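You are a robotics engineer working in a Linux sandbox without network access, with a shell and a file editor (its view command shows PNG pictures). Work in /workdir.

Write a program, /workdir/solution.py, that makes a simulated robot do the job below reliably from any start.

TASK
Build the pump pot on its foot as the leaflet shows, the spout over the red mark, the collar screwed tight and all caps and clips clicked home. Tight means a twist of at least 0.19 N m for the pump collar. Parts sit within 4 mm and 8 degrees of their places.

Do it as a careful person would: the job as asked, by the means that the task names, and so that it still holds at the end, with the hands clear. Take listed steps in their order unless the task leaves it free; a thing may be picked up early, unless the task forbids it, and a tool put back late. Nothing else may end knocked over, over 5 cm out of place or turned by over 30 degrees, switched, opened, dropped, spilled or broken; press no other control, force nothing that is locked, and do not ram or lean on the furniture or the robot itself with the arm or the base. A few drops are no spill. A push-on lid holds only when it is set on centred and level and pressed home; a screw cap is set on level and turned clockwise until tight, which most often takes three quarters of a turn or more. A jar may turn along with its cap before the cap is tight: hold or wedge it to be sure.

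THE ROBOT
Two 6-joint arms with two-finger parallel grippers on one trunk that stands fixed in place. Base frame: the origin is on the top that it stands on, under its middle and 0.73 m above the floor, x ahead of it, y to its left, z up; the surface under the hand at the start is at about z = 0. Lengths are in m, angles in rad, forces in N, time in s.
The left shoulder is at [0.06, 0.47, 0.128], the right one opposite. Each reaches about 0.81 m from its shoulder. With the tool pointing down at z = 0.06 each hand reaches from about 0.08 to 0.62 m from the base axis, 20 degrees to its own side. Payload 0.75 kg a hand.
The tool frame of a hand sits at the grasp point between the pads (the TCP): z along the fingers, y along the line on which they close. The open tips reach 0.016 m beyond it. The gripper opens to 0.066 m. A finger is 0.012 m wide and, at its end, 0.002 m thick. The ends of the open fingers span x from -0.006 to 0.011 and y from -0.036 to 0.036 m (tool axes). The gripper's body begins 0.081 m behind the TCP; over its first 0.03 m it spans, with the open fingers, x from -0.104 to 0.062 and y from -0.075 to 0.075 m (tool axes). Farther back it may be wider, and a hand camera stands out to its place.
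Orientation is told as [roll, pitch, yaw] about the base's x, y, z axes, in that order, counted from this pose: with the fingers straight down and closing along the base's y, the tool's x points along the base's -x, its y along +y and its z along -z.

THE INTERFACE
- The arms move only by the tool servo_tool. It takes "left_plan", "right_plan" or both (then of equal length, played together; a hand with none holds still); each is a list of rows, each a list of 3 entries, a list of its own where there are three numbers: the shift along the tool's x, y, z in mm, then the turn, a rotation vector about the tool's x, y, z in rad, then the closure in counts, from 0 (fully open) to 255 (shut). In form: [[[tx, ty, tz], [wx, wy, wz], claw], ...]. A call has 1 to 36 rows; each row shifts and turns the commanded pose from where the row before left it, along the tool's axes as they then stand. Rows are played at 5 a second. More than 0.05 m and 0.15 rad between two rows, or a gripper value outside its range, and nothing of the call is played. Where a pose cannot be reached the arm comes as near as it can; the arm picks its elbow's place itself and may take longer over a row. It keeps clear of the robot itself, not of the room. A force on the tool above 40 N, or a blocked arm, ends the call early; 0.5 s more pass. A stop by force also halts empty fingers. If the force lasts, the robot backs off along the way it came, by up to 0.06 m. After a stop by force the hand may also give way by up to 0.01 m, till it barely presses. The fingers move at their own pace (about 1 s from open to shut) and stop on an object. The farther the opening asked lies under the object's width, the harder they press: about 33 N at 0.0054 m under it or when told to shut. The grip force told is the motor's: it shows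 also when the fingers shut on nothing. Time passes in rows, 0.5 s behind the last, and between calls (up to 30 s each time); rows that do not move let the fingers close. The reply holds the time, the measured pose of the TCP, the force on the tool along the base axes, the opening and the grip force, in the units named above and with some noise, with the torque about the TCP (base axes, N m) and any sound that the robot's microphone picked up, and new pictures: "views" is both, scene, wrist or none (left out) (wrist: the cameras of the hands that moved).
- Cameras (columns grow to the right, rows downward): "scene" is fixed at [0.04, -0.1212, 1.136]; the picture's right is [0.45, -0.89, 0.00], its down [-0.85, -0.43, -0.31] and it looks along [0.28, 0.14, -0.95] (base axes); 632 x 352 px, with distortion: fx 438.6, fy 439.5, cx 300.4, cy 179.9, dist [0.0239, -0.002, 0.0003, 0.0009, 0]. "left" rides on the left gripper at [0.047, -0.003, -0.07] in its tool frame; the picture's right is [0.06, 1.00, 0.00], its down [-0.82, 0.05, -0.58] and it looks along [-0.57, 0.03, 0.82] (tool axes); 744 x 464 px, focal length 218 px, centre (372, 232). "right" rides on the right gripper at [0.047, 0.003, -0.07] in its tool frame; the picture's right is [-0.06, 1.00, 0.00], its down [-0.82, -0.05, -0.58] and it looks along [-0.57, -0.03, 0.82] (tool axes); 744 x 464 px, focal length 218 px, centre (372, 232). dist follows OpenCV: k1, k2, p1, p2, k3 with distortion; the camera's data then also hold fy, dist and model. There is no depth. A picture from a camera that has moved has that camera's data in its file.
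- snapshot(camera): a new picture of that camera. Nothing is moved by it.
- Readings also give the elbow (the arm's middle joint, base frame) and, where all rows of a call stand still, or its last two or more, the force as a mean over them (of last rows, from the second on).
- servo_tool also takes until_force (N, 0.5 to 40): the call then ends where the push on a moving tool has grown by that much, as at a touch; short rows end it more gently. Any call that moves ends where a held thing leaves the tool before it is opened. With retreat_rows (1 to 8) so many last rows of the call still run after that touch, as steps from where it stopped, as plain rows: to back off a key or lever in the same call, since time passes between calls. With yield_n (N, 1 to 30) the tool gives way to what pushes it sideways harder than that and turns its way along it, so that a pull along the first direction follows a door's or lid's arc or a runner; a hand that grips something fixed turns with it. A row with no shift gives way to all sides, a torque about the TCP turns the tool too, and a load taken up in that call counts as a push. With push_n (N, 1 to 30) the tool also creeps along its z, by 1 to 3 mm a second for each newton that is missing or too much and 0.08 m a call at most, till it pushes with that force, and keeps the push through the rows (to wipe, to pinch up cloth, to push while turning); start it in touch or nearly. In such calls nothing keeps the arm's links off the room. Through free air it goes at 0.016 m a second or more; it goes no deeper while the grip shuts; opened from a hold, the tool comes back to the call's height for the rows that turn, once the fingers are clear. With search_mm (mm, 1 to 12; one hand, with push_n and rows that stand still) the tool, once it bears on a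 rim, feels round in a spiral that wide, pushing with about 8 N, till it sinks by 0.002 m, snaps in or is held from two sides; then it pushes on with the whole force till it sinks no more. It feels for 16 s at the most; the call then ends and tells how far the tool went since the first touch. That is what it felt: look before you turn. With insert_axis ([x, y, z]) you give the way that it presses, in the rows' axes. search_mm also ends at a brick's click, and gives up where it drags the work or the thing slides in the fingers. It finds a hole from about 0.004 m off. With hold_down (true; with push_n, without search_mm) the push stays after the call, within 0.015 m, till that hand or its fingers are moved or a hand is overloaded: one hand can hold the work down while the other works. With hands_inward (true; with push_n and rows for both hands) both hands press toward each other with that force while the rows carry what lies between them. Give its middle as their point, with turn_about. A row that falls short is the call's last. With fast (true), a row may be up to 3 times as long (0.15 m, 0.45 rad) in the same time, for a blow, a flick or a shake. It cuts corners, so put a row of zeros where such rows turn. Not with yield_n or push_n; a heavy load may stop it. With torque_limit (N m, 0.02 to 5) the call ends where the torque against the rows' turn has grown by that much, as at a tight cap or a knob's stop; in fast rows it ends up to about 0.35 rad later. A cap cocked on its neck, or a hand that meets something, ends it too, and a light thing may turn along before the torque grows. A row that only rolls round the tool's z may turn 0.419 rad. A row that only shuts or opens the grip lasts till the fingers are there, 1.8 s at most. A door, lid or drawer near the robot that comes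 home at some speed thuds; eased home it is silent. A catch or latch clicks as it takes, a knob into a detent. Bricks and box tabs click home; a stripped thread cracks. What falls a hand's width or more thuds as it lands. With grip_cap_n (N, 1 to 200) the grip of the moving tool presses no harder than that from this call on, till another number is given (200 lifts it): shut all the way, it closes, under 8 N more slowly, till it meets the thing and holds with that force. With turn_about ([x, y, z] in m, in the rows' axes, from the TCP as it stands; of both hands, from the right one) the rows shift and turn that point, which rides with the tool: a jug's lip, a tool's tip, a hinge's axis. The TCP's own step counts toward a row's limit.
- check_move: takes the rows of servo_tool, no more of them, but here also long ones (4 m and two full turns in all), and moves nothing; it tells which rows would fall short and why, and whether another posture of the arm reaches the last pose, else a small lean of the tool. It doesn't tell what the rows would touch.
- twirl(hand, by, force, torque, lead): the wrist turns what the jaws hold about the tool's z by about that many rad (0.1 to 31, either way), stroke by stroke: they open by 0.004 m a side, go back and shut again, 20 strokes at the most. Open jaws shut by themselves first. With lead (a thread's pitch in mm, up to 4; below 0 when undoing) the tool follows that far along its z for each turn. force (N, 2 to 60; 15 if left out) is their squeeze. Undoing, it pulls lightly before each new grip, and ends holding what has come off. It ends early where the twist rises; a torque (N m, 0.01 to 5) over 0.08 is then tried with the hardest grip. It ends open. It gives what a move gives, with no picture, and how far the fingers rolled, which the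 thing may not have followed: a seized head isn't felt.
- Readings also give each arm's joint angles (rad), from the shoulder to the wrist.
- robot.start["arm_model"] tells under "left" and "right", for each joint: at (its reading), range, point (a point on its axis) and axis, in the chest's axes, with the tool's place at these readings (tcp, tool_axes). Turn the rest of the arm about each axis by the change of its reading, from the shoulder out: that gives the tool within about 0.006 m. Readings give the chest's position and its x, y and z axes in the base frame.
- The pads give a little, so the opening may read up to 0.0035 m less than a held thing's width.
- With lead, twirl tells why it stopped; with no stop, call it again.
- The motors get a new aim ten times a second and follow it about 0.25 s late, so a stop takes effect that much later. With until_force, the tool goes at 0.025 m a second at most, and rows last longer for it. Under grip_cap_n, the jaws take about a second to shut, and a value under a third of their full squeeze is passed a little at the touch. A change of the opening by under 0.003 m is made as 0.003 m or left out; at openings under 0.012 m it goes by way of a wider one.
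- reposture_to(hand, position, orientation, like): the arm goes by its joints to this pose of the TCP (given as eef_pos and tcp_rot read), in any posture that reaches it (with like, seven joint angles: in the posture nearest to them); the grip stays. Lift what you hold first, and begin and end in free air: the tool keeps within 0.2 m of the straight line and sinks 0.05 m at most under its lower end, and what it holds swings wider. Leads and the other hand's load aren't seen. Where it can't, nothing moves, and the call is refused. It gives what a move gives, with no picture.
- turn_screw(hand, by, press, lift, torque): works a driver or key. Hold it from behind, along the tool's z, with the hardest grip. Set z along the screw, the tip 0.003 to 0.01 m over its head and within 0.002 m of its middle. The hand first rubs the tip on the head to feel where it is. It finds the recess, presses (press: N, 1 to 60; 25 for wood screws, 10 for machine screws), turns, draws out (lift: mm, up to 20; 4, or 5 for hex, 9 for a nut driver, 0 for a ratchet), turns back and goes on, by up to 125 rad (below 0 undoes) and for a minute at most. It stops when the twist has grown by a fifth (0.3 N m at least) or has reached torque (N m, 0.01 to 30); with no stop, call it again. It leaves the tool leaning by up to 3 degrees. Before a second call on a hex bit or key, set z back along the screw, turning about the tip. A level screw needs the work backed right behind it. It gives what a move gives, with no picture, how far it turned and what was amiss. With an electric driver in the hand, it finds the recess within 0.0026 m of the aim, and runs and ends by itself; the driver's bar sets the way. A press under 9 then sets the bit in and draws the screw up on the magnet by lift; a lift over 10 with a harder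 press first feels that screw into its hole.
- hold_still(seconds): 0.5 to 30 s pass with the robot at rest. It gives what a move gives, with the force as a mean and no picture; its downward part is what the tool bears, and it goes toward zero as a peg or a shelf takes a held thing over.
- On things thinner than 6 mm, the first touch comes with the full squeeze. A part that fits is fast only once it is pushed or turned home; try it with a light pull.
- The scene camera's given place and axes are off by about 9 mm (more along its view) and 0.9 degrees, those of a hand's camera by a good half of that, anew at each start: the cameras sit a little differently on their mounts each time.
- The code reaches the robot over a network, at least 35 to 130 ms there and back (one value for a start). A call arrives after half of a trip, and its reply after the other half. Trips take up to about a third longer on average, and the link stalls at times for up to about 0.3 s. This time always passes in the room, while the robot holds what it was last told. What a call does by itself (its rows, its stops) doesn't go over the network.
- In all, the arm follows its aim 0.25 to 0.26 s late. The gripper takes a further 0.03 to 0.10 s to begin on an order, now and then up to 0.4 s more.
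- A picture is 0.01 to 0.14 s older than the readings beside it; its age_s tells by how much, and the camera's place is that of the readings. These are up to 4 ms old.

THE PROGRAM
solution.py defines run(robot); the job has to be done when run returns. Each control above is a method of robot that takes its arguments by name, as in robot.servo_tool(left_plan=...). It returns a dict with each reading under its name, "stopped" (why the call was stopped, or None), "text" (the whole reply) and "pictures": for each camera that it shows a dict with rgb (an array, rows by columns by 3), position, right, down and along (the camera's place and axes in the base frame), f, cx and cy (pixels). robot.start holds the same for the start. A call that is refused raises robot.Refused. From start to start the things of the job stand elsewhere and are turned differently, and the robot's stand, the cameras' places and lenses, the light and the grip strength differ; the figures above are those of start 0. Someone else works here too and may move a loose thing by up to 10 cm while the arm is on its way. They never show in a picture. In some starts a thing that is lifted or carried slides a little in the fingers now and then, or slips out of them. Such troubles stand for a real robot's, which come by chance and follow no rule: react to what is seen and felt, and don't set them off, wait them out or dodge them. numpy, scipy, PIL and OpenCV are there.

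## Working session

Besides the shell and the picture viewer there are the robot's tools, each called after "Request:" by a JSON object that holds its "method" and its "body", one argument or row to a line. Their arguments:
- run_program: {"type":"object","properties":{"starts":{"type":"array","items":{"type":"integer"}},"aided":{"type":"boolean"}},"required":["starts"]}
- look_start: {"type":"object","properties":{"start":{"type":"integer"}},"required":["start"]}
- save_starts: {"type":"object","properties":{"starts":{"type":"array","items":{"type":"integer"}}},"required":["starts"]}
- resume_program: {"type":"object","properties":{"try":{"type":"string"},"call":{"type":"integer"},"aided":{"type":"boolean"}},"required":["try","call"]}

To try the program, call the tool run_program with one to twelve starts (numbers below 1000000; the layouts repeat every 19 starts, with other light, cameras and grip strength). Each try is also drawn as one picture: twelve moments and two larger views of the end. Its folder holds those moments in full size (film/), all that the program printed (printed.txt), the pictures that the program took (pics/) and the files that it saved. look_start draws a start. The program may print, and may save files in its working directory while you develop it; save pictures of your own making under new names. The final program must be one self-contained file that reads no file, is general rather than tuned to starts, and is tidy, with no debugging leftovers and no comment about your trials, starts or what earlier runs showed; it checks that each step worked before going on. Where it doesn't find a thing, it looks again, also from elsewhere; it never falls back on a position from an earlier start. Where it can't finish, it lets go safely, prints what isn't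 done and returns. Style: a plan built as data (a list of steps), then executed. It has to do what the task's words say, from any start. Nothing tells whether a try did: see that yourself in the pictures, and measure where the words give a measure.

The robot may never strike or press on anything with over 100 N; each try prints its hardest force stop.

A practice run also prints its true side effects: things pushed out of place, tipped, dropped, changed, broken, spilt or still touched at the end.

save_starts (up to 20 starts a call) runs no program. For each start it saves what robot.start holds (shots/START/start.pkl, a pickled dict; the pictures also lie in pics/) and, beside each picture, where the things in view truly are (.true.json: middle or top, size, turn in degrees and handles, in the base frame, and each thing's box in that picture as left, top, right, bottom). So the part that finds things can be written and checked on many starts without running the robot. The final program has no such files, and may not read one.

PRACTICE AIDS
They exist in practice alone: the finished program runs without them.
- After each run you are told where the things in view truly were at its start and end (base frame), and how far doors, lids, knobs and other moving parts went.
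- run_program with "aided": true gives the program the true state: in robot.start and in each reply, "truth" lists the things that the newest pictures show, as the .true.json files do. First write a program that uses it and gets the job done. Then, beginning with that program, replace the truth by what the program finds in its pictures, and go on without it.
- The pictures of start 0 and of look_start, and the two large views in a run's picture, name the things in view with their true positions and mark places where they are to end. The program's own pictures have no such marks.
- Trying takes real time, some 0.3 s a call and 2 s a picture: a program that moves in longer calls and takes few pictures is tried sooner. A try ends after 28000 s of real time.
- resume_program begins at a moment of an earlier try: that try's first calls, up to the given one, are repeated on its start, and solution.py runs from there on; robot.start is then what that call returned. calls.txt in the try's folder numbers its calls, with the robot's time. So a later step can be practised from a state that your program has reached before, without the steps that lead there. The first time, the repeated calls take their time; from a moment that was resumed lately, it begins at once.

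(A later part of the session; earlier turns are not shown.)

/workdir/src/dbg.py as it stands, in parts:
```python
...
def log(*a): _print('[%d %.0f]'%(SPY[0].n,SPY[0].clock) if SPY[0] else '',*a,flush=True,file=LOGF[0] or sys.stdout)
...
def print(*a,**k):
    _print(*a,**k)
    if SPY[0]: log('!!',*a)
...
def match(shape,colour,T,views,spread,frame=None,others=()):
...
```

```bash
cd /workdir && grep "^\[340 \|^\[343 \|^\[33[0-9] " runs/035_start32/log.txt | sed -e 's/  */ /g' | cut -c1-170; ls runs/035_start32/fits | grep "^034[03]" | grep jpg; cat ms.py rp.py; cat src/s3_see.py
```

```text
[330 420] fit approach steel jacket m0.70 c0.96 n426 moved [-0. 0.1 -0. ]° [ 0. -0.3 0.4]mm mid [148.3 48. 65.5] tilt 0.3 true [151. 45. 65.] 0 -27.0
[334 424] settle [-0.3 -0.3 -1.7] 0.4°
[335 425] jaws right 2.6
[340 429] fit take steel jacket hand m0.26 c0.78 n379 moved [ 0.6 1.5 -0.4]° [ 0.3 -0.1 0.1]mm mid [148. 42. 103.] tilt 2.9 true [151. 39. 88.] 1 -25.0
[340 429] fit take steel jacket hand m0.30 c0.93 n454 moved [ 2.2 -10.7 -0.1]° [0.1 0.3 4. ]mm mid [154.7 52.3 98.8] tilt 9.7 true [151. 39. 88.] 1 -25.0
[340 429] fit take steel jacket hand m0.33 c0.87 n427 moved [ 3.3 10.9 1.6]° [-1.5 0.4 -0.8]mm mid [161.7 62.5 106.1] tilt 22.5 true [151. 39. 88.] 1 -25.0
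[340 429] fit take steel jacket hand m0.38 c0.84 n396 moved [-3.9 -4.6 2.2]° [-2.2 -1.1 -1.6]mm mid [159.1 67.2 115.3] tilt 26.5 true [151. 39. 88.] 1 -25.0
[340 429] fit take steel jacket hand m0.32 c0.88 n463 moved [ 2.8 -7.6 0.6]° [-0.6 0.4 -1.4]mm mid [158.5 58.3 105.5] tilt 17.9 true [151. 39. 88.] 1 -25.0
[340 429] fit take steel jacket hand m0.24 c0.71 n302 moved [-0.5 1. 0.6]° [-0.5 -0.6 -0.6]mm mid [143.5 35.4 106.4] tilt 13.8 true [151. 39. 88.] 1 -25.0
[340 429] fit take steel jacket hand m0.25 c0.73 n277 moved [-2.1 4.2 0.5]° [ 1.2 -0.5 0.6]mm mid [136. 24.1 110.6] tilt 28.5 true [151. 39. 88.] 1 -25.0
[340 429] fit take steel jacket hand m0.33 c0.82 n287 moved [0.1 2. 1.4]° [-2.1 -0.1 -0.5]mm mid [135.1 21.8 114.9] tilt 37.7 true [151. 39. 88.] 1 -25.0
[343 438] fit sight steel jacket hand m0.34 c0.89 n368 moved [ 0.2 -0.7 0.4]° [-0.2 -0.1 -0.2]mm mid [250.5 -62.7 263. ] tilt 1.3 true [221. -43. 255.] 30 -122.0
[343 438] fit sight steel jacket hand m0.33 c0.89 n350 moved [ 0.6 -0.3 0.8]° [ 0.4 -0.5 -2.8]mm mid [250.1 -63.3 265.3] tilt 1.0 true [221. -43. 255.] 30 -122.0
[343 438] fit sight steel jacket hand m0.24 c0.92 n346 moved [ 3.6 -7.8 2.4]° [ 0.8 1.1 -2.2]mm mid [273.3 -80.5 277. ] tilt 41.5 true [221. -43. 255.] 30 -122.0
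[343 438] fit sight steel jacket hand m0.26 c0.89 n305 moved [-1. 13.2 1.2]° [-1.2 0. -3. ]mm mid [258.6 -67.8 267.7] tilt 9.3 true [221. -43. 255.] 30 -122.0
[343 438] fit sight steel jacket hand m0.27 c0.88 n313 moved [0.1 3.6 1.3]° [-0.4 -0. -5.1]mm mid [256.7 -67.2 268.7] tilt 7.3 true [221. -43. 255.] 30 -122.0
[343 438] fit sight steel jacket hand m0.30 c0.94 n350 moved [-3.9 -5.4 -1.3]° [ 0.5 0.6 -1.2]mm mid [247.5 -55.2 268. ] tilt 8.9 true [221. -43. 255.] 30 -122.0
[343 438] fit sight steel jacket hand m0.28 c0.88 n435 moved [ 2.1 1.9 -1.8]° [ 1. 0.1 -5.1]mm mid [231.6 -50.5 268.8] tilt 25.6 true [221. -43. 255.] 30 -122.0
[343 438] fit sight steel jacket hand m0.34 c0.83 n312 moved [ 0.9 -0.2 -0.8]° [ 0.2 -0.1 -3.3]mm mid [227.8 -46.8 270.6] tilt 34.9 true [221. -43. 255.] 30 -122.0
[343 438] fit sight bottom pan m0.47 c0.42 n97 moved [0.1 0.3 0. ]° [-0.5 -3.5 1.4]mm mid [251.1 -65.1 31.4] tilt 0.3 true [254. -63. 30.] 0 -41.0
0340_086_steeljacket.jpg
0340_087_steeljacket.jpg
0340_088_steeljacket.jpg
0340_089_steeljacket.jpg
0340_090_steeljacket.jpg
0340_091_steeljacket.jpg
0340_092_steeljacket.jpg
0340_093_steeljacket.jpg
0343_094_steeljacket.jpg
0343_095_steeljacket.jpg
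0343_096_steeljacket.jpg
0343_097_steeljacket.jpg
0343_098_steeljacket.jpg
0343_099_steeljacket.jpg
0343_100_steeljacket.jpg
0343_101_steeljacket.jpg
0343_102_bottompan.jpg
import sys,glob,cv2,numpy as np
# ms.py RUN:pattern ... -> v/a.png  (first match of each)
fs=[]
for a in sys.argv[1:]:
    r,p=a.split(':');fs+=sorted(glob.glob('runs/%s/fits/*%s*.jpg'%(r,p)))[:1]
ims=[cv2.resize(cv2.imread(f),(300,300)) for f in fs[:30]];c=min(len(ims),5)
while len(ims)%c: ims.append(np.zeros_like(ims[0]))
cv2.imwrite('v/a.png',np.vstack([np.hstack(ims[i:i+c]) for i in range(0,len(ims),c)]));print(len(fs))
# replay of saved fits
import sol,pickle,glob,cv2,numpy as np,os
from sol import *
def arm_of(d):
    a=Arm.__new__(Arm);a.side=d['side'];a.sign=-1 if a.side=='left' else 1;a.shoulder=np.array([.06,-.47*a.sign,.128]);a.errors=d['errors'];a.mount=d['mount'];a.table=d['table'];a.q=d['q'];a.width=d['width'];return a
def view_of(folder,d):
    return View(dict(rgb=cv2.imread(folder+'/v%s.png'%d['tag']),f=d['f'],cx=d['centre'][0]+.5,cy=d['centre'][1]+.5),arm_of(d),d['balls'])
def loadfit(p):
    n,T,vs,spread,frame,others,R,t=pickle.load(open(p,'rb'))
    return n,T,[view_of(os.path.dirname(p),d) for d in vs],spread,frame,[(PARTS[k].shape,a) for k,a in others if k in PARTS],R,t
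import json
def job_at(run,ck):
    class R: start={};Refused=Exception
    cwd=os.getcwd();os.chdir('/tmp');job=restore(R(),os.path.join(cwd,'runs',run,'ck_%s.pkl'%ck));os.chdir(cwd);sol.SPY[0]=None;sol.LOGF[0]=None;return job
def pic_view(job,path,width=.012):
    d=json.load(open(path+'.json'));arm=job.scene.arms[path.endswith('right')];d['rgb']=cv2.imread(path+'.png')[...,::-1].copy()
    arm.q=arm.solve(camera_pose(d)@inv(arm.mount));arm.width=width;o=job.scene.other(arm)
    balls=[np.column_stack(one.balls(one.q, hand_balls(one.width))) for one in (arm, o)]
    return View(d,arm,balls[0][:4])
def pics_after(run,call,n):
    L=sorted((int(os.path.basename(p).split('_')[0]),p[:-4]) for p in glob.glob('runs/%s/pics/*.png'%run));return [p for k,p in L if k>call][:n]
def pics_after_ck(job,run,n):
    L=pics_after(run,0,9999);cams=[(a.links(a.q)[2]@a.mount)[:3,3] for a in job.scene.arms if abs(a.q-a.home).max()>.1]
    k=max(i for i,p in enumerate(L) if min(norm(np.array(json.load(open(p+'.json'))['position'])-c) for c in cams)<.0006);return L[k+1:k+1+n]


# ---------------------------------------------------------------- pictures

SWELL = 0.5     # pixels
SPHERE = unit(np.array([p for p in np.ndindex(3, 3, 3) if p != (1, 1, 1)]) - 1.0)


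def fingertips(width):
    """The front half of the two fingers, in the tool's frame."""
    half = width * 500
    return Shape(blocks=[[(x, side * half, 16) for x in (-2.1, 8.3)]
                         + [(x, side * (half + y), -32) for x in (-16.6, 17.9) for y in (3.4, 21)] for side in (-1, 1)])


def finger_backs(width):
    half = width * 500
    return Shape(blocks=[[(x, side * (half + y), z) for z, xs, ys in ((-30, (-17, 18), (2.5, 22)),
                                                                      (-52, (-28, 29), (4.5, 29)),
                                                                      (-62, (-28, 29), (5, 29)))
                          for x in xs for y in ys] for side in (-1, 1)])


def camera_pose(picture):
    axes = np.c_[picture["right"], picture["down"], picture["along"]]
    return pose(Rotation.from_matrix(axes).as_matrix(), picture["position"])


class View:
    """A picture of an arm's camera, the pose T of that camera, and the pixels that the robot itself leaves free."""

    def __init__(self, picture, arm, balls):
        self.rgb, self.f = picture["rgb"], picture["f"]
        self.centre = np.array([picture["cx"], picture["cy"]]) - 0.5
        self.arm, self.q, self.width, self.balls = arm, arm.q, arm.width, balls
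        self.shades = None
        self.orient()

    def orient(self):
        """Places the camera by the arm's calibration as it now stands."""
        self.tool = self.arm.tool(self.q)
        self.T = self.tool @ self.arm.lens()
        self.own = [(fingertips(self.width + 0.001), self.tool)]
        self.free = np.pad(np.ones_like(self.rgb[8:, 8:, 0]), 4)
        for corners in finger_backs(self.width).blocks:
            self.mask(apply(self.tool, corners))
        for *middle, radius in self.balls:
            self.mask(middle + SPHERE * radius)

    def pixels(self, local):
        return local[..., :2] / np.maximum(local[..., 2:], 1e-3) * self.f + self.centre

    def project(self, points):
        return self.pixels(apply(inv(self.T), points))

    def mask(self, points):
        """Takes the convex hull of the points out of the free pixels."""
        local = apply(inv(self.T), points)
        if (local[:, 2] > 0.004).sum() > 2:
            corners = np.clip(self.pixels(local[local[:, 2] > 0.004]), -3e4, 3e4).astype(np.int32)
            cv2.fillConvexPoly(self.free, cv2.convexHull(corners), 0)

    def without(self, things):
        """The same view with the pixels of these things taken out."""
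        view = copy(self)
        view.free = np.ones_like(self.free)
        for shape, T in things:
            for piece in shape.pieces:
                view.mask(apply(T, piece))
        view.free = self.free & cv2.erode(view.free, np.ones((5, 5), np.uint8))
        return view

    def pick(self, image, uv):
        rows, columns = self.free.shape
        return image[np.clip(uv[..., 1] + 0.5, 0, rows - 1).astype(int), np.clip(uv[..., 0] + 0.5, 0, columns - 1).astype(int)]

    def sees(self, uv):
        return self.pick(self.free, uv) > 0

    def outline(self, shape, T, others=(), spacing=3.0):
        """Where the edges of a shape at T show: points in the base frame, their pixels and normals there."""
        M = inv(self.T) @ T
        eye = inv(M)[:3, 3]
        step = spacing * max(norm(eye - shape.middle), 0.06) / self.f
        points, tangents, normals, rim = shape.edges(eye, step)
        local = apply(M, points)
        uv = self.pixels(local)
        keep = (local[:, 2] > 0.01) & self.sees(uv)
        middle = apply(T, shape.middle) - self.T[:3, 3]
        for other, at in list(others) + self.own:
            there = apply(at, other.middle) - self.T[:3, 3]
            nearest = middle * np.clip(there @ middle / (middle @ middle), 0, 1)
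            if keep.any() and norm(there - nearest) < other.radius + shape.radius:
                into = inv(at) @ T
                keep[keep] = ~other.hides(apply(into, eye), apply(into, points[keep] + normals[keep] * 5e-4))
        points, tangents, normals, rim, local, uv = (a[keep] for a in (points, tangents, normals, rim, local, uv))
        across_edge = unit(self.pixels(local + tangents @ M[:3, :3].T * 1e-4) - uv)[:, ::-1] * [1, -1]
        outward = self.pixels(local + normals @ M[:3, :3].T * 1e-4) - uv
        across_edge *= np.where((outward * across_edge).sum(1) < 0, -1, 1)[:, None]
        return apply(T, points), uv, across_edge, rim

    def sample(self, image, uv):
        flat = uv.reshape(len(uv), -1, 2).astype(np.float32)
        values = cv2.remap(image, flat, None, cv2.INTER_CUBIC, borderMode=cv2.BORDER_REPLICATE)
        return values.reshape(uv.shape[:-1] + image.shape[2:])

    def steps(self, uv, normals, reach):
        """The steps in colour along each normal, every half pixel out to the reach: offsets and strengths."""
        d = np.arange(-reach - 1.25, reach + 1.3, 0.5)
        beside = np.array([-1.3, 0, 1.3])[:, None] * (normals[:, ::-1] * [1, -1])[:, None, None]
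        colours = self.sample(self.rgb.astype(np.float32),
                              uv[:, None, None] + d[:, None, None] * normals[:, None, None] + beside).mean(2)
        rise = norm(colours[:, 3:] - colours[:, :-3])
        before, here, after = rise[:, :-2], rise[:, 1:-1], rise[:, 2:]
        peak = (here > before) & (here >= after)
        offsets = d[1:-4] + 0.75 + 0.25 * peak * (before - after) / np.minimum(before - 2 * here + after, -1e-6)
        contrast = here / (6 + 0.1 * colours.mean(2)[:, 2:-3])
        return offsets, peak * contrast ** 2 / (1 + contrast ** 2)

    def gradients(self, points, normals):
        """How many pixels each edge point moves along its normal for a shift of 1 m along each base axis."""
        local = apply(inv(self.T), points)
        slope = np.c_[normals, -(normals * local[:, :2]).sum(1) / local[:, 2]] * self.f / local[:, 2:]
        return slope @ self.T[:3, :3].T


def nearest_steps(offsets, strengths, blur):
    """For every place along each normal: the step that draws an edge there most, and its strength."""
    count = offsets.shape[1]
    best, drawn, strength = np.zeros(offsets.shape), offsets.copy(), np.zeros(offsets.shape)
    for k in range(-min(int(5 * blur), count - 1), min(int(5 * blur), count - 1) + 1):
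        here, there = np.s_[:, max(-k, 0):count - max(k, 0)], np.s_[:, max(k, 0):count + min(k, 0)]
        pull = strengths[there] * np.exp(-0.5 * (k / 2 / blur) ** 2)
        wins = pull > best[here]
        for table, value in ((best, pull), (drawn, offsets[there]), (strength, strengths[there])):
            np.copyto(table[here], value, where=wins)
    return drawn, strength


@dataclass
class Fit:
    T: np.ndarray
    match: float = 0.0      # the share of the edges that the pictures bear out
    count: int = 0          # how many edge points were in view
    swell: float = 0.0      # by how many pixels the outline shows wider than the shape's
    colour: float = 0.0     # the share of them that have the part's colour

    @property
    def quality(self):
        return self.match * self.colour


def fit(shape, T, views, spread, frame=None, others=()):
    """Moves a shape from T till its edges lie on those of the pictures.

    The spread says how far it may be off: three turns and three shifts in the given frame, or in the base's axes
    about its middle. Many guesses are drawn to the edges together, and the best one is kept. The outline may also
    swell a little, as blur makes it, so that the size that a thing shows in does not count for too much.
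    """
    frame = pose(position=apply(T, shape.middle)) if frame is None else frame
    spread, state, result = np.r_[spread, SWELL], np.zeros(7), Fit(T)
    for guesses, scatter, farthest in ((150, 1.0, 36), (40, 0.3, 10), (1, 0.0, 4), (1, 0.0, 3)):
        moved, swell = frame @ twist((state * spread)[:6]), state[6] * SWELL
        seen = [(view, *view.outline(shape, moved @ inv(frame) @ T, others, 4.5 if guesses > 1 else 3.0))
                for view in views]
        seen = [(view, points, uv + swell * rim[:, None] * normals, normals, rim)
                for view, points, uv, normals, rim in seen if len(points) > 3]
        if not seen:
            return Fit(T)
        slopes = np.vstack([view.gradients(points, normals) for view, points, _, normals, _ in seen]) @ frame[:3, :3]
        levers = (np.vstack([entry[1] for entry in seen]) - moved[:3, 3]) @ frame[:3, :3]
        J = np.c_[np.cross(levers, slopes), slopes, np.concatenate([entry[4] for entry in seen])] * spread
        reach = int(np.clip(2.5 * scatter * np.percentile(norm(J), 90) + 3, 3, farthest))
        offsets, strengths = map(np.vstack, zip(*(view.steps(uv, n, reach) for view, _, uv, n, _ in seen)))
        trust = min(1.0, 60 / len(J))
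        tried = RANDOM.normal(0, scatter, (guesses, 7))
        tried[0] = 0
        products, rows = (J[:, :, None] * J[:, None]).reshape(-1, 49), np.arange(len(J))
        for blur in (min(reach / 4, 4.0), min(reach / 5, 2.2), 1.2 if guesses > 1 else 0.8):
            drawn, strength = nearest_steps(offsets, strengths, blur)
            for _ in range(3):
                at = tried @ J.T
                column = np.clip(2 * (at + reach) + 0.5, 0, 4 * reach).astype(int)
                miss = drawn[rows, column] - at
                weight = strength[rows, column] * np.exp(-0.5 * (miss / blur) ** 2)
                score = weight.sum(1) * trust - 0.5 * ((state + tried) ** 2).sum(1)
                gain = trust * 2 / blur ** 2
                tried = tried + np.linalg.solve((weight @ products).reshape(-1, 7, 7) * gain + np.eye(7),
                                                ((weight * miss) @ J * gain - state - tried)[..., None])[..., 0]
        state = state + tried[score.argmax()]
        result = Fit(frame @ twist((state * spread)[:6]) @ inv(frame) @ T, weight[score.argmax()].mean(), len(J),
                     state[6] * SWELL)
    return result
```

```bash
cd /workdir && cat > t22.py <<'E'
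import re,glob,collections,numpy as np,sys
R=collections.defaultdict(list)
for f in sorted(glob.glob('runs/%s_*/log.txt'%sys.argv[1])):
    G=collections.OrderedDict()
    for l in open(f):
        m=re.match(r'\[(\d+) \d+\] fit (\w+) (.*?) hand m([\d.]+) c([\d.]+) n(\d+)',l)
        if m: G.setdefault((m[1],m[2],m[3]),[]).append((float(m[4]),float(m[5])))
    for (c,w,n),v in G.items():
        b=max(v[:2],key=lambda a:a[0]*a[1]);R[n].append((b[0],b[1],f[14:16]+':'+c+w[0],len(v)))
for n,v in R.items():
    v.sort();print('%-12s'%n,len(v),'med %.2f'%v[len(v)//2][0],'colour med %.2f'%np.median([a[1] for a in v]),' '.join('%.2f/%.2f(%s)'%a[:3] for a in v[:6]))
E
python t22.py 035; python - <<'E'
import cv2,glob,numpy as np
fs=sorted(glob.glob('/workdir/runs/035_start32/fits/v0340*.png'))+sorted(glob.glob('/workdir/runs/035_start32/fits/v0343*.png'))
cv2.imwrite('/workdir/v/a.png',np.hstack([cv2.imread(f)[...,::-1] for f in fs]))
E
```

```text
ball ring    24 med 0.74 colour med 0.96 0.63/0.80(32:84t) 0.64/0.94(34:80t) 0.67/0.93(36:81t) 0.68/0.93(29:113t) 0.68/0.94(22:81t) 0.68/0.96(25:78t)
bottom pan   25 med 0.61 colour med 0.83 0.56/0.83(25:117t) 0.57/0.71(34:113t) 0.58/0.70(35:122t) 0.58/0.73(22:128s) 0.58/0.84(25:120s) 0.58/0.86(19:121s)
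pivot cap    27 med 0.85 colour med 0.80 0.72/0.75(21:170s) 0.77/0.85(21:167t) 0.78/0.75(36:171s) 0.81/0.72(19:158s) 0.81/0.74(35:173s) 0.81/0.80(22:170t)
liner seat   25 med 0.76 colour med 0.92 0.66/0.93(25:210t) 0.68/0.92(25:213s) 0.68/0.93(35:221s) 0.70/0.86(30:207t) 0.70/0.89(30:212s) 0.70/0.93(22:213t)
glass liner  25 med 0.58 colour med 0.93 0.44/0.94(22:257t) 0.50/0.93(25:253t) 0.50/0.93(34:253t) 0.50/0.94(32:255t) 0.50/0.96(35:263t) 0.52/0.93(19:242t)
steel jacket 63 med 0.70 colour med 0.94 0.23/0.92(32:377p) 0.30/0.88(32:374s) 0.30/0.93(32:340t) 0.34/0.87(32:365s) 0.34/0.89(32:343s) 0.36/0.86(32:357s)
trim band    28 med 0.64 colour med 0.91 0.29/0.46(35:433t) 0.33/0.46(19:435t) 0.33/0.57(35:469t) 0.56/0.92(22:412s) 0.57/0.83(19:474s) 0.58/0.83(19:476s)
neck seal    31 med 0.67 colour med 0.93 0.59/0.87(29:490s) 0.60/0.88(29:492s) 0.60/0.95(26:408t) 0.61/0.90(26:411p) 0.61/0.92(25:445s) 0.62/0.94(22:452s)
shoulder     33 med 0.61 colour med 0.85 0.51/0.77(21:592s) 0.56/0.80(21:587t) 0.56/0.81(22:502s) 0.56/0.85(21:600s) 0.56/0.85(35:565s) 0.56/0.90(35:558s)
riser tube   41 med 0.78 colour med 0.75 0.55/0.56(34:560t) 0.56/0.57(22:572t) 0.65/0.51(22:577p) 0.70/0.62(28:633t) 0.71/0.71(36:634s) 0.71/0.76(36:641s)
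spout        99 med 0.81 colour med 0.87 0.68/0.85(35:742t) 0.71/0.83(36:790s) 0.72/0.79(36:884s) 0.73/0.84(36:871s) 0.73/0.87(36:836t) 0.73/0.89(21:726t)
bellows      20 med 0.81 colour med 0.47 0.61/0.29(22:785s) 0.67/0.48(22:780t) 0.67/0.63(26:725s) 0.77/0.25(29:783s) 0.77/0.55(29:780t) 0.78/0.37(35:879t)
spring       35 med 0.72 colour med 0.91 0.57/0.91(26:774p) 0.60/0.92(26:771t) 0.62/0.92(22:824t) 0.63/0.92(22:837s) 0.64/0.91(22:829s) 0.65/0.90(35:937s)
push plate   20 med 0.72 colour med 0.83 0.63/0.88(19:967s) 0.64/0.81(19:964t) 0.65/0.77(21:954t) 0.65/0.80(29:875t) 0.66/0.76(28:936t) 0.67/0.85(29:878s)
collar       38 med 0.74 colour med 0.94 0.57/0.96(26:908p) 0.61/0.96(26:905t) 0.64/0.91(35:1033s) 0.65/0.91(35:1026s) 0.66/0.93(21:1006p) 0.66/0.93(35:1042s)
press cap    22 med 0.78 colour med 0.84 0.63/0.91(26:1188t) 0.66/0.89(26:1191p) 0.70/0.83(25:1088s) 0.71/0.68(21:1289s) 0.75/0.83(35:1289s) 0.76/0.87(19:1249t)
handle       34 med 0.59 colour med 0.86 0.50/0.86(22:1236t) 0.51/0.80(35:1333t) 0.51/0.83(35:1363s) 0.52/0.86(25:1156s) 0.54/0.83(22:1245s) 0.54/0.83(35:1338s)
```

View /workdir/v/a.png

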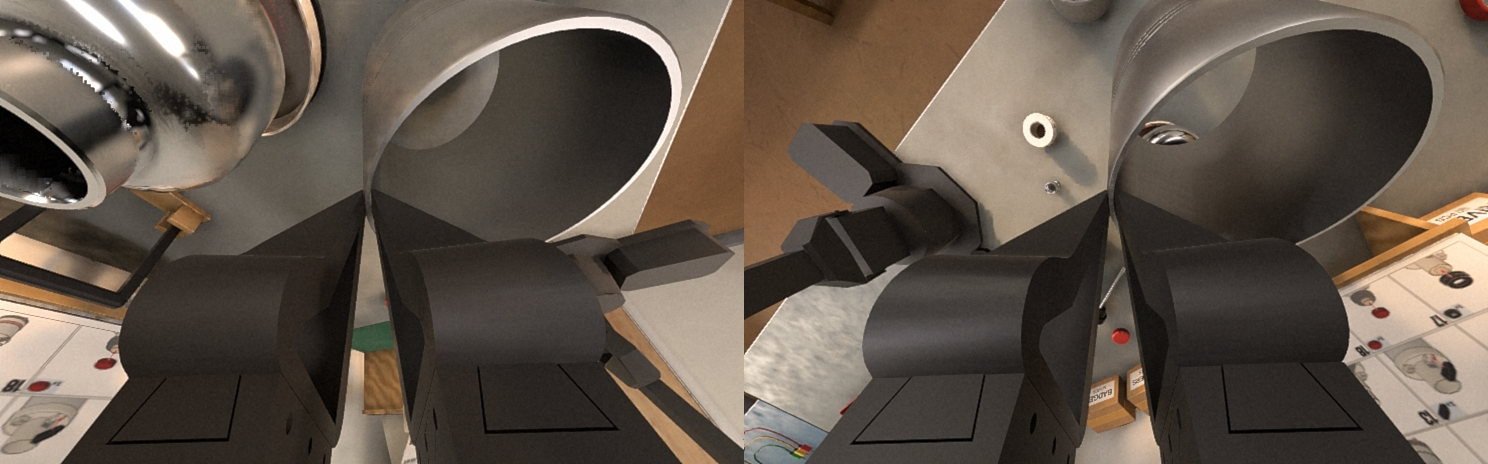

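```bash
cd /workdir && cat > t23.py <<'E'
import re,glob,collections,numpy as np,sys
for f in sorted(glob.glob('runs/%s_*/log.txt'%sys.argv[1])):
    G=collections.OrderedDict()
    for l in open(f):
        m=re.match(r'\[(\d+) \d+\] fit (\w+) (.*?) hand m([\d.]+) c([\d.]+) n(\d+) moved \[(.*?)\]° \[(.*?)\]mm mid \[(.*?)\] tilt (\S+)(?: true \[(.*?)\] (\S+))?',l)
        if m: G.setdefault((m[1],m[2],m[3]),[]).append(m)
    for (c,w,n),v in G.items():
        q=[float(m[4])*float(m[5])*(1.15 if i==0 else 1) for i,m in enumerate(v)];k=int(np.argmax(q));m=v[k];A=lambda s:np.array(s.split(),float)
        err=A(m[9])-A(m[11]) if m[11] else np.zeros(3)
        if k>1 or abs(A(m[7])).max()>8 or abs(A(m[8])).max()>3 or abs(err).max()>10: print(f[14:16],c,w,n,k,'m',m[4],A(m[7]).round().tolist(),A(m[8]).round().tolist(),'err',err.round().tolist(),'tilt',m[10],m[12])
E
python t23.py 035; grep -n "===== 1[12]\|!!\|heard\|MOVED\|next_move spout" runs/035_start36/log.txt | cut -c1-170 | tail -22
```

```text
19 435 take trim band 2 m 0.33 [0.0, 11.0, -0.0] [1.0, 0.0, -2.0] err [-8.0, 1.0, 18.0] tilt 23.5 19
21 726 take spout 1 m 0.73 [-0.0, 8.0, -0.0] [0.0, 1.0, 1.0] err [2.0, -2.0, -2.0] tilt 82.3 90
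21 1003 sight collar 0 m 0.69 [0.0, -0.0, -0.0] [3.0, 0.0, 4.0] err [1.0, -2.0, 0.0] tilt 1.4 1
22 702 put_down spout 1 m 0.90 [-0.0, 13.0, 0.0] [0.0, -0.0, -1.0] err [-4.0, -0.0, -1.0] tilt 13.4 3
26 722 take bellows 1 m 0.80 [-0.0, -0.0, 0.0] [-5.0, -1.0, -4.0] err [0.0, -0.0, 1.0] tilt 0.6 1
28 350 take steel jacket 1 m 0.66 [-0.0, 0.0, -2.0] [-4.0, 1.0, 2.0] err [8.0, 2.0, -1.0] tilt 89.8 90
29 172 sight bottom pan 1 m 0.65 [0.0, -1.0, 0.0] [-1.0, -0.0, 8.0] err [-0.0, -3.0, -0.0] tilt 1.0 1
32 340 take steel jacket 3 m 0.38 [-4.0, -5.0, 2.0] [-2.0, -1.0, -2.0] err [8.0, 28.0, 27.0] tilt 26.5 1
32 343 sight steel jacket 0 m 0.34 [0.0, -1.0, 0.0] [-0.0, -0.0, -0.0] err [30.0, -20.0, 8.0] tilt 1.3 30
32 348 sight steel jacket 0 m 0.37 [-1.0, 0.0, 1.0] [-1.0, -0.0, 0.0] err [36.0, -22.0, 7.0] tilt 1.5 34
32 357 sight steel jacket 0 m 0.32 [-1.0, 1.0, 2.0] [-1.0, -0.0, -0.0] err [36.0, -29.0, 0.0] tilt 0.4 40
32 365 sight steel jacket 0 m 0.34 [-2.0, 0.0, 1.0] [-1.0, -0.0, 0.0] err [39.0, -28.0, 0.0] tilt 1.4 39
32 374 sight steel jacket 4 m 0.41 [-1.0, 13.0, -0.0] [-1.0, 0.0, -3.0] err [41.0, -25.0, 4.0] tilt 1.6 40
32 377 put_down steel jacket 4 m 0.29 [3.0, 8.0, -0.0] [3.0, -0.0, 2.0] err [12.0, -42.0, 11.0] tilt 5.3 32
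34 113 take bottom pan 1 m 0.57 [0.0, -0.0, 1.0] [-2.0, 1.0, 7.0] err [0.0, -4.0, 0.0] tilt 0.6 1
34 303 take steel jacket 1 m 0.55 [-0.0, -2.0, -3.0] [-4.0, 1.0, 4.0] err [0.0, -4.0, 0.0] tilt 90.6 91
34 779 sight spout 1 m 0.89 [1.0, 11.0, 0.0] [-1.0, 0.0, -4.0] err [-0.0, -5.0, 2.0] tilt 10.8 1
34 863 sight spout 1 m 0.85 [2.0, 9.0, -0.0] [0.0, -0.0, -4.0] err [0.0, -5.0, 2.0] tilt 10.2 2
34 868 put_down spout 1 m 0.89 [-2.0, -13.0, -0.0] [0.0, 0.0, 1.0] err [-0.0, -5.0, 3.0] tilt 14.0 17
35 433 take trim band 2 m 0.28 [0.0, 16.0, -1.0] [1.0, 1.0, -0.0] err [-10.0, 2.0, 18.0] tilt 19.0 19
35 469 take trim band 2 m 0.35 [-2.0, 14.0, -1.0] [-1.0, -0.0, 2.0] err [-7.0, 1.0, 8.0] tilt 20.7 22
35 1023 take collar 1 m 0.71 [-8.0, -0.0, 3.0] [-1.0, -2.0, -4.0] err [9.0, 5.0, -0.0] tilt 8.1 8
115:[184 264]   >> heard: snap
196:[283 400] MOVED steel jacket [0.47, 0.482, 0.054] [0.514, 0.361, 0.054]
197:[284 401] MOVED steel jacket [0.514, 0.361, 0.054] [0.531, 0.349, 0.054]
199:[284 401] !! fit steel jacket: the steel jacket is not where it was
396:[601 828]   >> heard: snap
405:[608 834]   >> heard: snap
511:[683 924] ===== 11 fit spout
512:[683 924] next_move spout left w18 cost 2.5 pitch 90 stop [115.1  84.7]
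534:[723 974] next_move spout left w53 cost 2.8 pitch 38 stop [226.2  49. ]
555:[761 1026] next_move spout right w13 cost 3.5 pitch 0 stop None
586:[812 1087]   >> heard: snap
590:[814 1089] !! fit spout: the right arm cannot reach that far
592:[816 1091] next_move spout right w13 cost 5.1 pitch 0 stop None
600:[835 1114]   >> heard: pop
612:[850 1135] next_move spout right w13 cost 3.6 pitch 0 stop None
736:[1023 1300] !! fit spout: the spout does not go into its place
867:[1218 1507] !! fit spout: the spout does not go into its place
924:[1308 1626] !! fit spout: no hand can take the spout
926:[1312 1642] !! fit spout: no hand can take the spout
927:[1312 1642] !! GAVE UP 11 fit spout
```

```bash
cd /workdir && for s in 21 25 30 34 36; do n=$(grep "cannot reach" runs/035_start$s/log.txt | head -1 | sed 's/^\[\([0-9]*\) .*/\1/'); echo "--- $s $n"; grep next_move runs/035_start$s/log.txt | awk -v n=$n '{k=substr($1,2)+0; if(k<=n) l=$0} END{print l}'; awk -v a=$((n-3)) -v b=$n '{n=substr($1,2)+0; if(n>=a&&n<=b) print}' runs/035_start$s/log.txt | sed -e 's/  */ /g' | cut -c1-130 | tail -5; done; head -c 600 runs/035_start36/calls.txt; sed -n 812,816p runs/035_start36/calls.txt | cut -c1-300
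```

```text
--- 21 1003
[979 1195] next_move collar right w60 cost 3.6 pitch 30 stop None
[1000 1221] fit take collar hand m0.69 c0.93 n478 moved [-0.2 -0.2 0.1]° [-0.2 0.1 -1. ]mm mid [ 373.9 -347.2 58.8] tilt 0.5 true 
[1003 1230] fit sight collar hand m0.69 c0.91 n467 moved [ 0.2 -0.2 -0. ]° [2.9 0. 4.2]mm mid [257.2 95.8 257.5] tilt 1.4 true [25
[1003 1230] fit sight collar hand m0.69 c0.92 n467 moved [ 0.2 -0.3 -0.1]° [2.9 0. 4.4]mm mid [257.3 95.9 257.3] tilt 1.4 true [25
[1003 1230] fit sight shoulder m0.63 c0.91 n434 moved [-0.4 0.3 -1.5]° [-1. -1.4 -0.1]mm mid [257.4 94.8 182. ] tilt 0.5 true [256
[1003 1230] !! fit collar: the right arm cannot reach that far
--- 25 631
[605 747] next_move spout right w53 cost 4.3 pitch 38 stop [160.9  79.2]
[628 783] fit take spout hand m0.85 c0.79 n174 moved [-0.6 -0.6 -0.3]° [-0. -0.6 -0.7]mm mid [ 213.6 -220.5 54.3] tilt 89.8 true [
[628 783] fit take spout hand m0.86 c0.80 n174 moved [-0.5 -1.2 -0.3]° [ 0.7 -0.8 -2.1]mm mid [ 214.5 -221.7 54.6] tilt 90.4 true 
[631 791] fit put_down spout hand m0.87 c0.90 n171 moved [-1.5 -1.3 -1. ]° [ 0.7 -0.2 -0.4]mm mid [161.9 79.8 47.4] tilt 2.5 true 
[631 791] fit put_down spout hand m0.85 c0.90 n172 moved [-1.3 -4.6 -0.4]° [ 0.9 -0.1 -0.8]mm mid [162. 79.8 47.7] tilt 4.7 true [
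[631 791] !! fit spout: the right arm cannot reach that far
--- 30 351
[329 453] next_move steel jacket right w3 cost 4.1 pitch 30 stop None
[348 488] settle [-0.2 -0.5 -1. ] 0.4°
[349 490] jaws right 3.2
[351 492] !! fit steel jacket: the right arm cannot reach that far
--- 34 749
[715 945] next_move spout left w53 cost 3.0 pitch 38 stop [145.9  70.3]
[746 994] at [0.8 1.1 1.3] 0.9° F [-0.4 0.8 1.7] w52.8
[747 995] at [0.7 1. 1. ] 0.7° F [-0.5 -2.4 6.5] w52.8
[747 995] lower 3 [0.7 1. 1. ] F [-0.5 -2.4 6.5]
[749 997] jaws left 60.4
[749 997] !! fit spout: the left arm cannot reach that far
--- 36 814
[761 1026] next_move spout right w13 cost 3.5 pitch 0 stop None
[812 1087] >> heard: snap
[812 1087] at [ 1.2 -0.2 -0.2] 0.6° F [ 4.5 2.6 20.7] w13.0
[812 1087] lower 25 [ 1.2 -0.2 -0.2] F [ 4.5 2.6 20.7]
[814 1089] jaws right 21.0
[814 1089] !! fit spout: the right arm cannot reach that far
1 0.1 s check_move
2 3.8 s servo_tool
3 3.9 s check_move
4 6.7 s servo_tool
5 7.5 s servo_tool
6 7.7 s check_move
7 9.7 s servo_tool
8 10.5 s servo_tool
9 10.7 s check_move
10 13.9 s servo_tool
11 14.7 s servo_tool
12 14.9 s check_move
13 19.1 s servo_tool
14 19.9 s servo_tool
15 20.1 s check_move
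16 23.3 s servo_tool
17 24.1 s servo_tool
18 24.2 s check_move
19 29.6 s servo_tool
20 30.4 s servo_tool
21 30.6 s check_move
22 34.2 s servo_tool
23 35.0 s servo_tool
24 35.1 s check_move
25 38.0 s servo_tool
26 38.8 s servo_tool
27 38.9 s check_move
28 41.6 s servo_tool
29 42.4 s servo_tool
30 42.5812 1087.0 s servo_tool
813 1087.8 s servo_tool
814 1088.8 s servo_tool
815 1089.7 s servo_tool
816 1090.7 s servo_tool
```

```bash
cd /workdir && ./lg 035_start34 760 905 a | cut -c1-150
```

```text
[761 1022] approach spout m0.88 c0.86 n96 moved [-0.3 -0. 0. ]° [2. -1.2 -0.1]mm mid [145.6 70.9 10.5] tilt 0.8 true [145. 75. 10.] 0 -105.0
[764 1025] approach spout m0.88 c0.88 n122 moved [-0.1 -0. 0. ]° [-0. 0.1 -0.1]mm mid [145.5 71. 10.4] tilt 0.7 true [145. 75. 10.] 0 -105.0
[774 1035] take spout hand m0.88 c0.87 n142 moved [-0.4 -0.5 0.2]° [-0.7 0.4 0.5]mm mid [144.1 68.7 45.3] tilt 1.4 true [144. 73. 46.] 1 -106.0
[779 1046] sight spout hand m0.85 c0.72 n95 moved [1.1 3.2 0.2]° [-1.1 -0. -1.4]mm mid [328.1 -45.2 199.8] tilt 3.3 true [327. -40. 200.] 1 90.0
[779 1046] sight shoulder m0.72 c0.79 n370 moved [0.2 0.2 1.6]° [-0.3 -2.3 0.4]mm mid [271.5 -48.5 182.5] tilt 0.3 true [271. -44. 182.] 0 91.0
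[782 1050] sight spout hand m0.90 c0.85 n83 moved [0.1 0.2 0.5]° [0.3 0.1 -0.4]mm mid [326. -45.9 197.2] tilt 0.6 true [326. -41. 195.] 10 92.0
[782 1050] sight shoulder m0.57 c0.58 n208 moved [-0.4 0.6 -1. ]° [-1.9 -0.1 0.6]mm mid [269.5 -48.4 182.7] tilt 0.7 true [270. -44. 182.] 1 91.0
[785 1059] put_down spout hand m0.84 c0.91 n148 moved [-0.4 0.1 -0.4]° [1.3 -0. 0.8]mm mid [123. 17.8 47.5] tilt 0.2 true [123. 23. 45.] 7 179.0
[788 1062] at [0.9 0.2 10.8] 0.5° F [0.1 -4.2 1.1] w12.8
[789 1063] at [-0.6 -0.8 8.4] 0.2° F [-1.6 -6.4 -0.6] w12.8
[790 1064] at [-0.4 -0.2 6.3] 0.3° F [-1.9 -6.6 1.8] w12.8
[791 1065] at [0.5 2.1 6.1] 0.4° F [0.7 -0.5 11.8] w12.8
[791 1065] lower 3 [0.5 2.1 6.1] F [0.7 -0.5 11.8]
[796 1070] put_down spout m0.91 c0.86 n96 moved [0. -0.2 -0.1]° [-0.1 2.4 0. ]mm mid [122.7 24.2 9.3] tilt 0.2 true [123. 28. 10.] 0 178.0
[796 1070] next_move spout right w13 cost 2.1 pitch 0 stop None
[800 1074] approach spout m0.90 c0.86 n96 moved [-0.3 -0. 0. ]° [0.1 -0.4 -0. ]mm mid [122.8 23.8 9.2] tilt 0.4 true [123. 28. 10.] 0 178.0
[804 1077] approach spout m0.89 c0.89 n122 moved [0.1 0. 0. ]° [-0.1 0.3 0. ]mm mid [122.7 24.1 9.3] tilt 0.3 true [123. 28. 10.] 0 178.0
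[814 1086] take spout hand m0.84 c0.90 n142 moved [-1. -0.5 0.5]° [-0.4 0.7 -1. ]mm mid [123.8 20.7 46.1] tilt 1.5 true [124. 24. 47.] 1 178.0
[817 1094] sight spout hand m0.90 c0.77 n98 moved [0.4 2.2 0.2]° [-0.9 -0. -1.2]mm mid [325.9 -48.2 199.1] tilt 2.6 true [324. -43. 199.] 0 91.0
[817 1094] sight shoulder m0.75 c0.77 n444 moved [0.3 -0.3 0.4]° [0.5 0.2 0.8]mm mid [269.5 -48.4 182.9] tilt 0.4 true [269. -43. 182.] 1 91.0
[820 1097] sight spout hand m0.83 c0.72 n94 moved [-0.5 0.2 -0.1]° [0.1 0.1 -0.2]mm mid [326.3 -46.6 198. ] tilt 0.8 true [325. -42. 198.] 2 91.0
[820 1097] sight shoulder m0.73 c0.77 n388 moved [-0.7 -0.2 0.6]° [0.1 1. 0.5]mm mid [269.8 -47.2 182.6] tilt 0.8 true [269. -43. 182.] 1 91.0
[826 1103] at [-0.3 -0.3 16.5] 0.2° F [5.9 8.9 2.9] w12.8
[827 1104] at [-0.3 -0.7 14.9] 0.2° F [2.3 1.1 -0.8] w12.8
[828 1105] at [-0. 0.4 12.8] 0.3° F [6. 8. 2.8] w12.8
[829 1106] at [-0. 0.5 12.6] 0.3° F [5.5 7.4 2. ] w12.8
[830 1107] at [0. 0.5 10.1] 0.3° F [5.2 8.6 3.1] w12.8
[831 1108] at [0.4 0.8 8.2] 0.3° F [6.8 8.8 3.2] w12.8
[832 1108] at [-0.3 0.2 5. ] 0.2° F [5.4 9.6 2.4] w12.8
[833 1109] at [-0.3 0.2 2.1] 0.1° F [5.8 8.2 3.7] w12.8
[834 1110] at [-0.3 0.2 2.1] 0.4° F [5.7 7.2 4.3] w12.8
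[835 1111] at [-0.6 0.2 1.9] 0.4° F [-3. -4.6 1.7] w12.8
[836 1112] at [-0.6 0.2 1.9] 0.4° F [1.8 1. 7.1] w12.8
[836 1112] lower 4 [-0.6 0.2 1.9] F [1.8 1. 7.1]
[837 1112] at [-0.6 0.1 1.9] 0.4° F [-3.4 -6.1 1.4] w12.8
[838 1113] at [-0.6 0.2 1.9] 0.4° F [2.1 1.9 9. ] w12.8
[839 1114] at [-0.5 0.3 1.8] 0.4° F [-2. -3. 7.2] w12.8
[840 1115] at [-0.3 0.3 1.7] 0.6° F [2.2 2.2 14.5] w12.8
[841 1116] at [-0.4 -0.5 0.7] 0.5° F [4.7 6.4 17.4] w12.8
[842 1117] at [-0.2 -1. 0.7] 0.6° F [7.6 8.5 22.4] w12.8
[843 1118] at [0.1 -1. 0.6] 0.6° F [-1.4 -3.6 14.2] w12.8
[844 1118] at [0.4 -0.8 0.4] 0.6° F [6.2 7. 26.2] w12.8
[845 1119] at [0.6 -0.8 0.4] 0.6° F [4.1 5.1 26.5] w12.8
[846 1120] at [0.7 -1.4 0.4] 0.6° F [0.6 -2.1 22.1] w12.8
[847 1121] at [0.8 -1.6 0.1] 0.5° F [-1.1 -4.7 22.4] w12.8
[848 1122] at [0.8 -1.5 -0. ] 0.5° F [-1. -4.5 25. ] w12.8
[849 1122] at [3.1 -0.6 -0.6] 0.8° F [3.5 -0.5 33.9] w12.8
[849 1122] lower 25 [3.1 -0.6 -0.6] F [3.5 -0.5 33.9]
[850 1123] at [1.4 -1.8 0.4] 0.6° F [-2. -4. 2.3] w12.8
[851 1124] at [1.1 -1.7 0.5] 0.5° F [-1.9 -1.8 2.5] w12.8
[852 1125] at [0.8 -1.5 0.3] 0.5° F [-1.7 -4.1 4.3] w12.8
[853 1126] at [0.6 -1.4 0.4] 0.4° F [0.6 -0.8 5.8] w12.8
[854 1126] at [0.6 -1.4 0.4] 0.3° F [2. 0.1 11.2] w12.8
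[855 1127] at [1.9 -0.8 0.2] 0.6° F [0.8 -1.5 10.9] w12.8
[856 1128] at [2.6 -0.1 -0.4] 0.7° F [1.7 -1.3 16.1] w12.8
[857 1129] at [2.6 -0.3 -0.4] 0.7° F [4.2 0.6 18.7] w12.8
[858 1130] at [2.6 -1. -0.2] 0.6° F [7.2 5.9 26.3] w12.8
[859 1131] at [2.5 -1.2 -0.4] 0.5° F [2.4 0.5 24.4] w12.8
[860 1132] at [2.5 -1.3 -0.5] 0.5° F [6.4 6. 31. ] w12.8
[860 1132] lower 25 [2.5 -1.3 -0.5] F [6.4 6. 31. ]
[863 1135] sight spout hand m0.83 c0.70 n84 moved [1.5 0.5 0.4]° [-0.3 0. -0.3]mm mid [325.4 -47.7 189.9] tilt 2.4 true [324. -43. 190.] 2 91.0
[863 1135] sight shoulder m0.24 c0.76 n238 moved [-0. 0.3 -0.3]° [2.2 -0.5 0.8]mm mid [272.2 -48.3 182.9] tilt 0.3 true [270. -43. 191.] 7 90.0
[865 1138] >> stopped in row 11 (right hand): the force on the tool passed its limit at 40 N (the readings are from after the stop); the commanded pos
[865 1138] !! spout: the right arm was stopped: stopped in row 11 (right hand): the force on the tool passed its limit at 40 N (the readings are from 
[868 1146] put_down spout hand m0.73 c0.88 n152 moved [1. -1.7 0.3]° [0.2 0. -1.1]mm mid [127.9 5.9 62. ] tilt 3.0 true [128. 11. 59.] 17 179.0
[871 1151] at [1.2 -1.5 24.4] 0.5° F [-0.9 -6.3 -1.5] w12.8
[872 1152] at [1.2 -0.8 27.9] 0.5° F [-1.5 -5.6 -1.6] w12.8
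[873 1153] at [0. 0.1 30.3] 0.3° F [-0.7 -6.5 -1.6] w12.8
[874 1154] at [0. 0.1 30.8] 0.3° F [-0.5 -4.9 -1.4] w12.8
[875 1155] at [0. 0.2 30.9] 0.3° F [-1.8 -5.3 0. ] w12.8
[876 1156] at [-0.2 0.4 30.9] 0.3° F [1.2 0. 1.2] w12.8
[877 1156] at [-0.3 0.2 31.6] 0.3° F [0.2 -7.2 -0.1] w12.8
[878 1157] at [-0.3 0.4 31.8] 0.3° F [-0.4 -6.7 -0.4] w12.8
[879 1158] at [-0.2 0.4 31.7] 0.2° F [-1.4 -4.1 0.6] w12.8
[880 1159] at [-0.2 2.6 31.1] 0.7° F [0.3 1.3 1.8] w12.8
[881 1160] at [-0.4 -1.1 28.8] 0.3° F [0. 0.7 0.8] w12.8
[882 1161] at [0.2 -1.1 26.4] 0.3° F [-1.5 -1. 1.3] w12.8
[883 1161] at [0.8 0.3 25.6] 0.4° F [0. 0. 1.1] w12.8
[884 1162] at [0.7 -0.2 22.9] 0.2° F [0.1 -1.3 1.7] w12.8
[885 1163] at [-0. 0.3 21.5] 0.3° F [-0.2 1.5 2. ] w12.8
[886 1164] at [0. 0.6 19.5] 0.3° F [0.7 0.6 2.5] w12.8
[887 1165] at [-0. 0.6 17.4] 0.4° F [0.1 0.7 2.8] w12.8
[888 1166] at [-0.2 -0.2 12.6] 0.2° F [-0.9 -4.1 0.5] w12.8
[889 1166] at [-0.2 -0.2 9.2] 0.4° F [0.5 -1. 2.4] w12.8
[890 1167] at [-0.2 1.1 6. ] 0.1° F [1. 1.2 1.6] w12.8
[891 1168] at [-0.2 0.9 4.6] 0.1° F [0. 3.7 9.7] w12.8
[892 1169] at [-0.3 1. 4.5] 0.2° F [0. 2.6 12.5] w12.8
[892 1169] lower 3 [-0.3 1. 4.5] F [0. 2.6 12.5]
[897 1174] put_down spout m0.89 c0.87 n102 moved [-0.2 -0.1 -0.2]° [0.2 0.6 0.1]mm mid [127.1 9.8 9.3] tilt 0.2 true [127. 13. 10.] 0 178.0
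[897 1174] next_move spout right w13 cost 1.9 pitch 0 stop None
[900 1177] approach spout m0.89 c0.87 n102 moved [-0.1 0. 0.2]° [-0. -0. 0.]mm mid [127. 9.8 9.4] tilt 0.3 true [127. 13. 10.] 0 178.0
[903 1180] approach spout m0.87 c0.89 n122 moved [0. -0. -0.1]° [-0. 0. 0.]mm mid [127. 9.8 9.4] tilt 0.3 true [127. 13. 10.] 0 178.0
```

```bash
cd /workdir && for f in runs/035_*/log.txt; do echo -n "${f:14:2}: "; awk '/=====/{s=$4} /heard/{printf "%s:%s ", s, $5 $6 $7}' $f; echo; done; grep -n "^\[86[0-5] " runs/035_start34/log.txt | sed -e 's/  */ /g' | cut -c1-220; ./lg 035_start34 903 960 a | cut -c1-150 | tail -42
```

```text
19: 3:snap 7:thud 9:snap 9:snap 11:snap 17:snap 18:pop 18:snap 
21: 3:snap 9:snap 9:snap 11:snap 17:snap 18:snap 
22: 3:snap 9:snap 9:snap 11:snap 17:snap 18:snap 
25: 3:snap 7:thud 9:snap,snap 11:snap 17:snap 18:snap 
26: 3:snap 7:thud 9:snap 9:snap 11:snap 17:snap 18:snap 
28: 3:snap 7:thud 9:snap 9:snap 11:snap 17:snap 18:snap 
29: 3:snap 9:snap,snap 11:snap 17:snap 18:snap 
30: 3:snap 9:snap 9:snap 11:snap 17:snap 18:snap 
32: 3:snap 6:pop 
34: 3:snap 7:thud 9:snap,snap 11:snap 17:snap 18:snap 
35: 3:snap 9:snap 9:snap 11:snap 17:snap 18:snap 
36: 3:snap 9:snap 9:snap 11:snap 11:pop 
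713:[860 1132] at [ 2.5 -1.3 -0.5] 0.5° F [ 6.4 6. 31. ] w12.8
714:[860 1132] lower 25 [ 2.5 -1.3 -0.5] F [ 6.4 6. 31. ]
715:[863 1135] fit sight spout hand m0.83 c0.70 n84 moved [1.5 0.5 0.4]° [-0.3 0. -0.3]mm mid [325.4 -47.7 189.9] tilt 2.4 true [324. -43. 190.] 2 91.0
716:[863 1135] fit sight spout hand m0.85 c0.79 n97 moved [ 1.9 9.2 -0.2]° [ 0.2 -0. -3.9]mm mid [324. -47.7 191.9] tilt 10.2 true [324. -43. 190.] 2 91.0
717:[863 1135] fit sight shoulder m0.24 c0.76 n238 moved [-0. 0.3 -0.3]° [ 2.2 -0.5 0.8]mm mid [272.2 -48.3 182.9] tilt 0.3 true [270. -43. 191.] 7 90.0
718:[865 1138] >> stopped in row 11 (right hand): the force on the tool passed its limit at 40 N (the readings are from after the stop); the commanded pose is now the measured one
719:[865 1138] !! fit spout: the right arm was stopped: stopped in row 11 (right hand): the force on the tool passed its limit at 40 N (the readings are from after the stop); the commanded pose is now the measured one
[903 1180] approach spout m0.87 c0.89 n122 moved [0. -0. -0.1]° [-0. 0. 0.]mm mid [127. 9.8 9.4] tilt 0.3 true [127. 13. 10.] 0 178.0
[913 1189] take spout hand m0.86 c0.90 n148 moved [-0.2 1.7 -0.1]° [0.7 -0.3 -2.2]mm mid [125.8 7.3 51.1] tilt 2.5 true [126. 11. 50.] 1 178.0
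[916 1198] sight spout hand m0.80 c0.71 n103 moved [-0. 0.7 0.2]° [-0. 0. -0.5]mm mid [331.8 -45.4 197.4] tilt 1.4 true [331. -41. 196.] 1 91.0
[916 1198] sight shoulder m0.21 c0.33 n389 moved [-0.2 0.9 0.7]° [-1.3 -0.4 0.2]mm mid [270.7 -48.7 182.3] tilt 0.9 true [278. -23. 182.] 1 129.0
[916 1198] !! spout: the pot is not where it was
[929 1225] find trim band m0.73 c0.88 [281.5 -29.1 52.3] tilt 0 [0.281, -0.025, 0.052]
[932 1238] put_down spout hand m0.87 c0.88 n148 moved [0. 0.1 0.3]° [0.7 0. -0.9]mm mid [150.3 20.8 52.6] tilt 0.3 true [151. 25. 51.] 3 141.0
[935 1241] at [0.1 -0.6 11. ] 0.3° F [-0.9 -5.6 -0.9] w12.8
[936 1242] at [0. -0.9 9.6] 0.1° F [-1.1 -5.6 0.2] w12.8
[937 1243] at [0.1 1.8 7.7] 0.4° F [-0.7 -1.2 1.2] w12.8
[938 1244] at [0.7 0.8 6. ] 0.3° F [0.8 1.5 1.4] w12.8
[939 1244] at [-0.3 0.5 5.1] 0.2° F [0.6 0.3 1. ] w12.8
[940 1245] at [-0.5 0.3 3.6] 0.2° F [-0.6 1. 7.3] w12.8
[941 1246] at [-0.5 0.6 3.3] 0.4° F [0.9 1.6 11.7] w12.8
[941 1246] lower 3 [-0.5 0.6 3.3] F [0.9 1.6 11.7]
[946 1251] put_down spout m0.89 c0.87 n102 moved [-0.2 0.2 -0. ]° [0.3 1.4 0.1]mm mid [151.7 23.4 9.3] tilt 0.3 true [152. 27. 10.] 0 141.0
[946 1251] next_move spout left w13 cost 4.2 pitch 45 stop None
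[952 1268] approach spout m0.82 c0.84 n92 moved [0.3 -0.4 -0. ]° [-0.5 -0.4 -0.3]mm mid [151.2 23. 9. ] tilt 0.2 true [152. 27. 10.] 0 141.0
[956 1271] approach spout m0.85 c0.87 n112 moved [-0. 0.1 -0. ]° [0.4 0.7 0.1]mm mid [151.6 23.8 9. ] tilt 0.1 true [152. 27. 10.] 0 141.0
```

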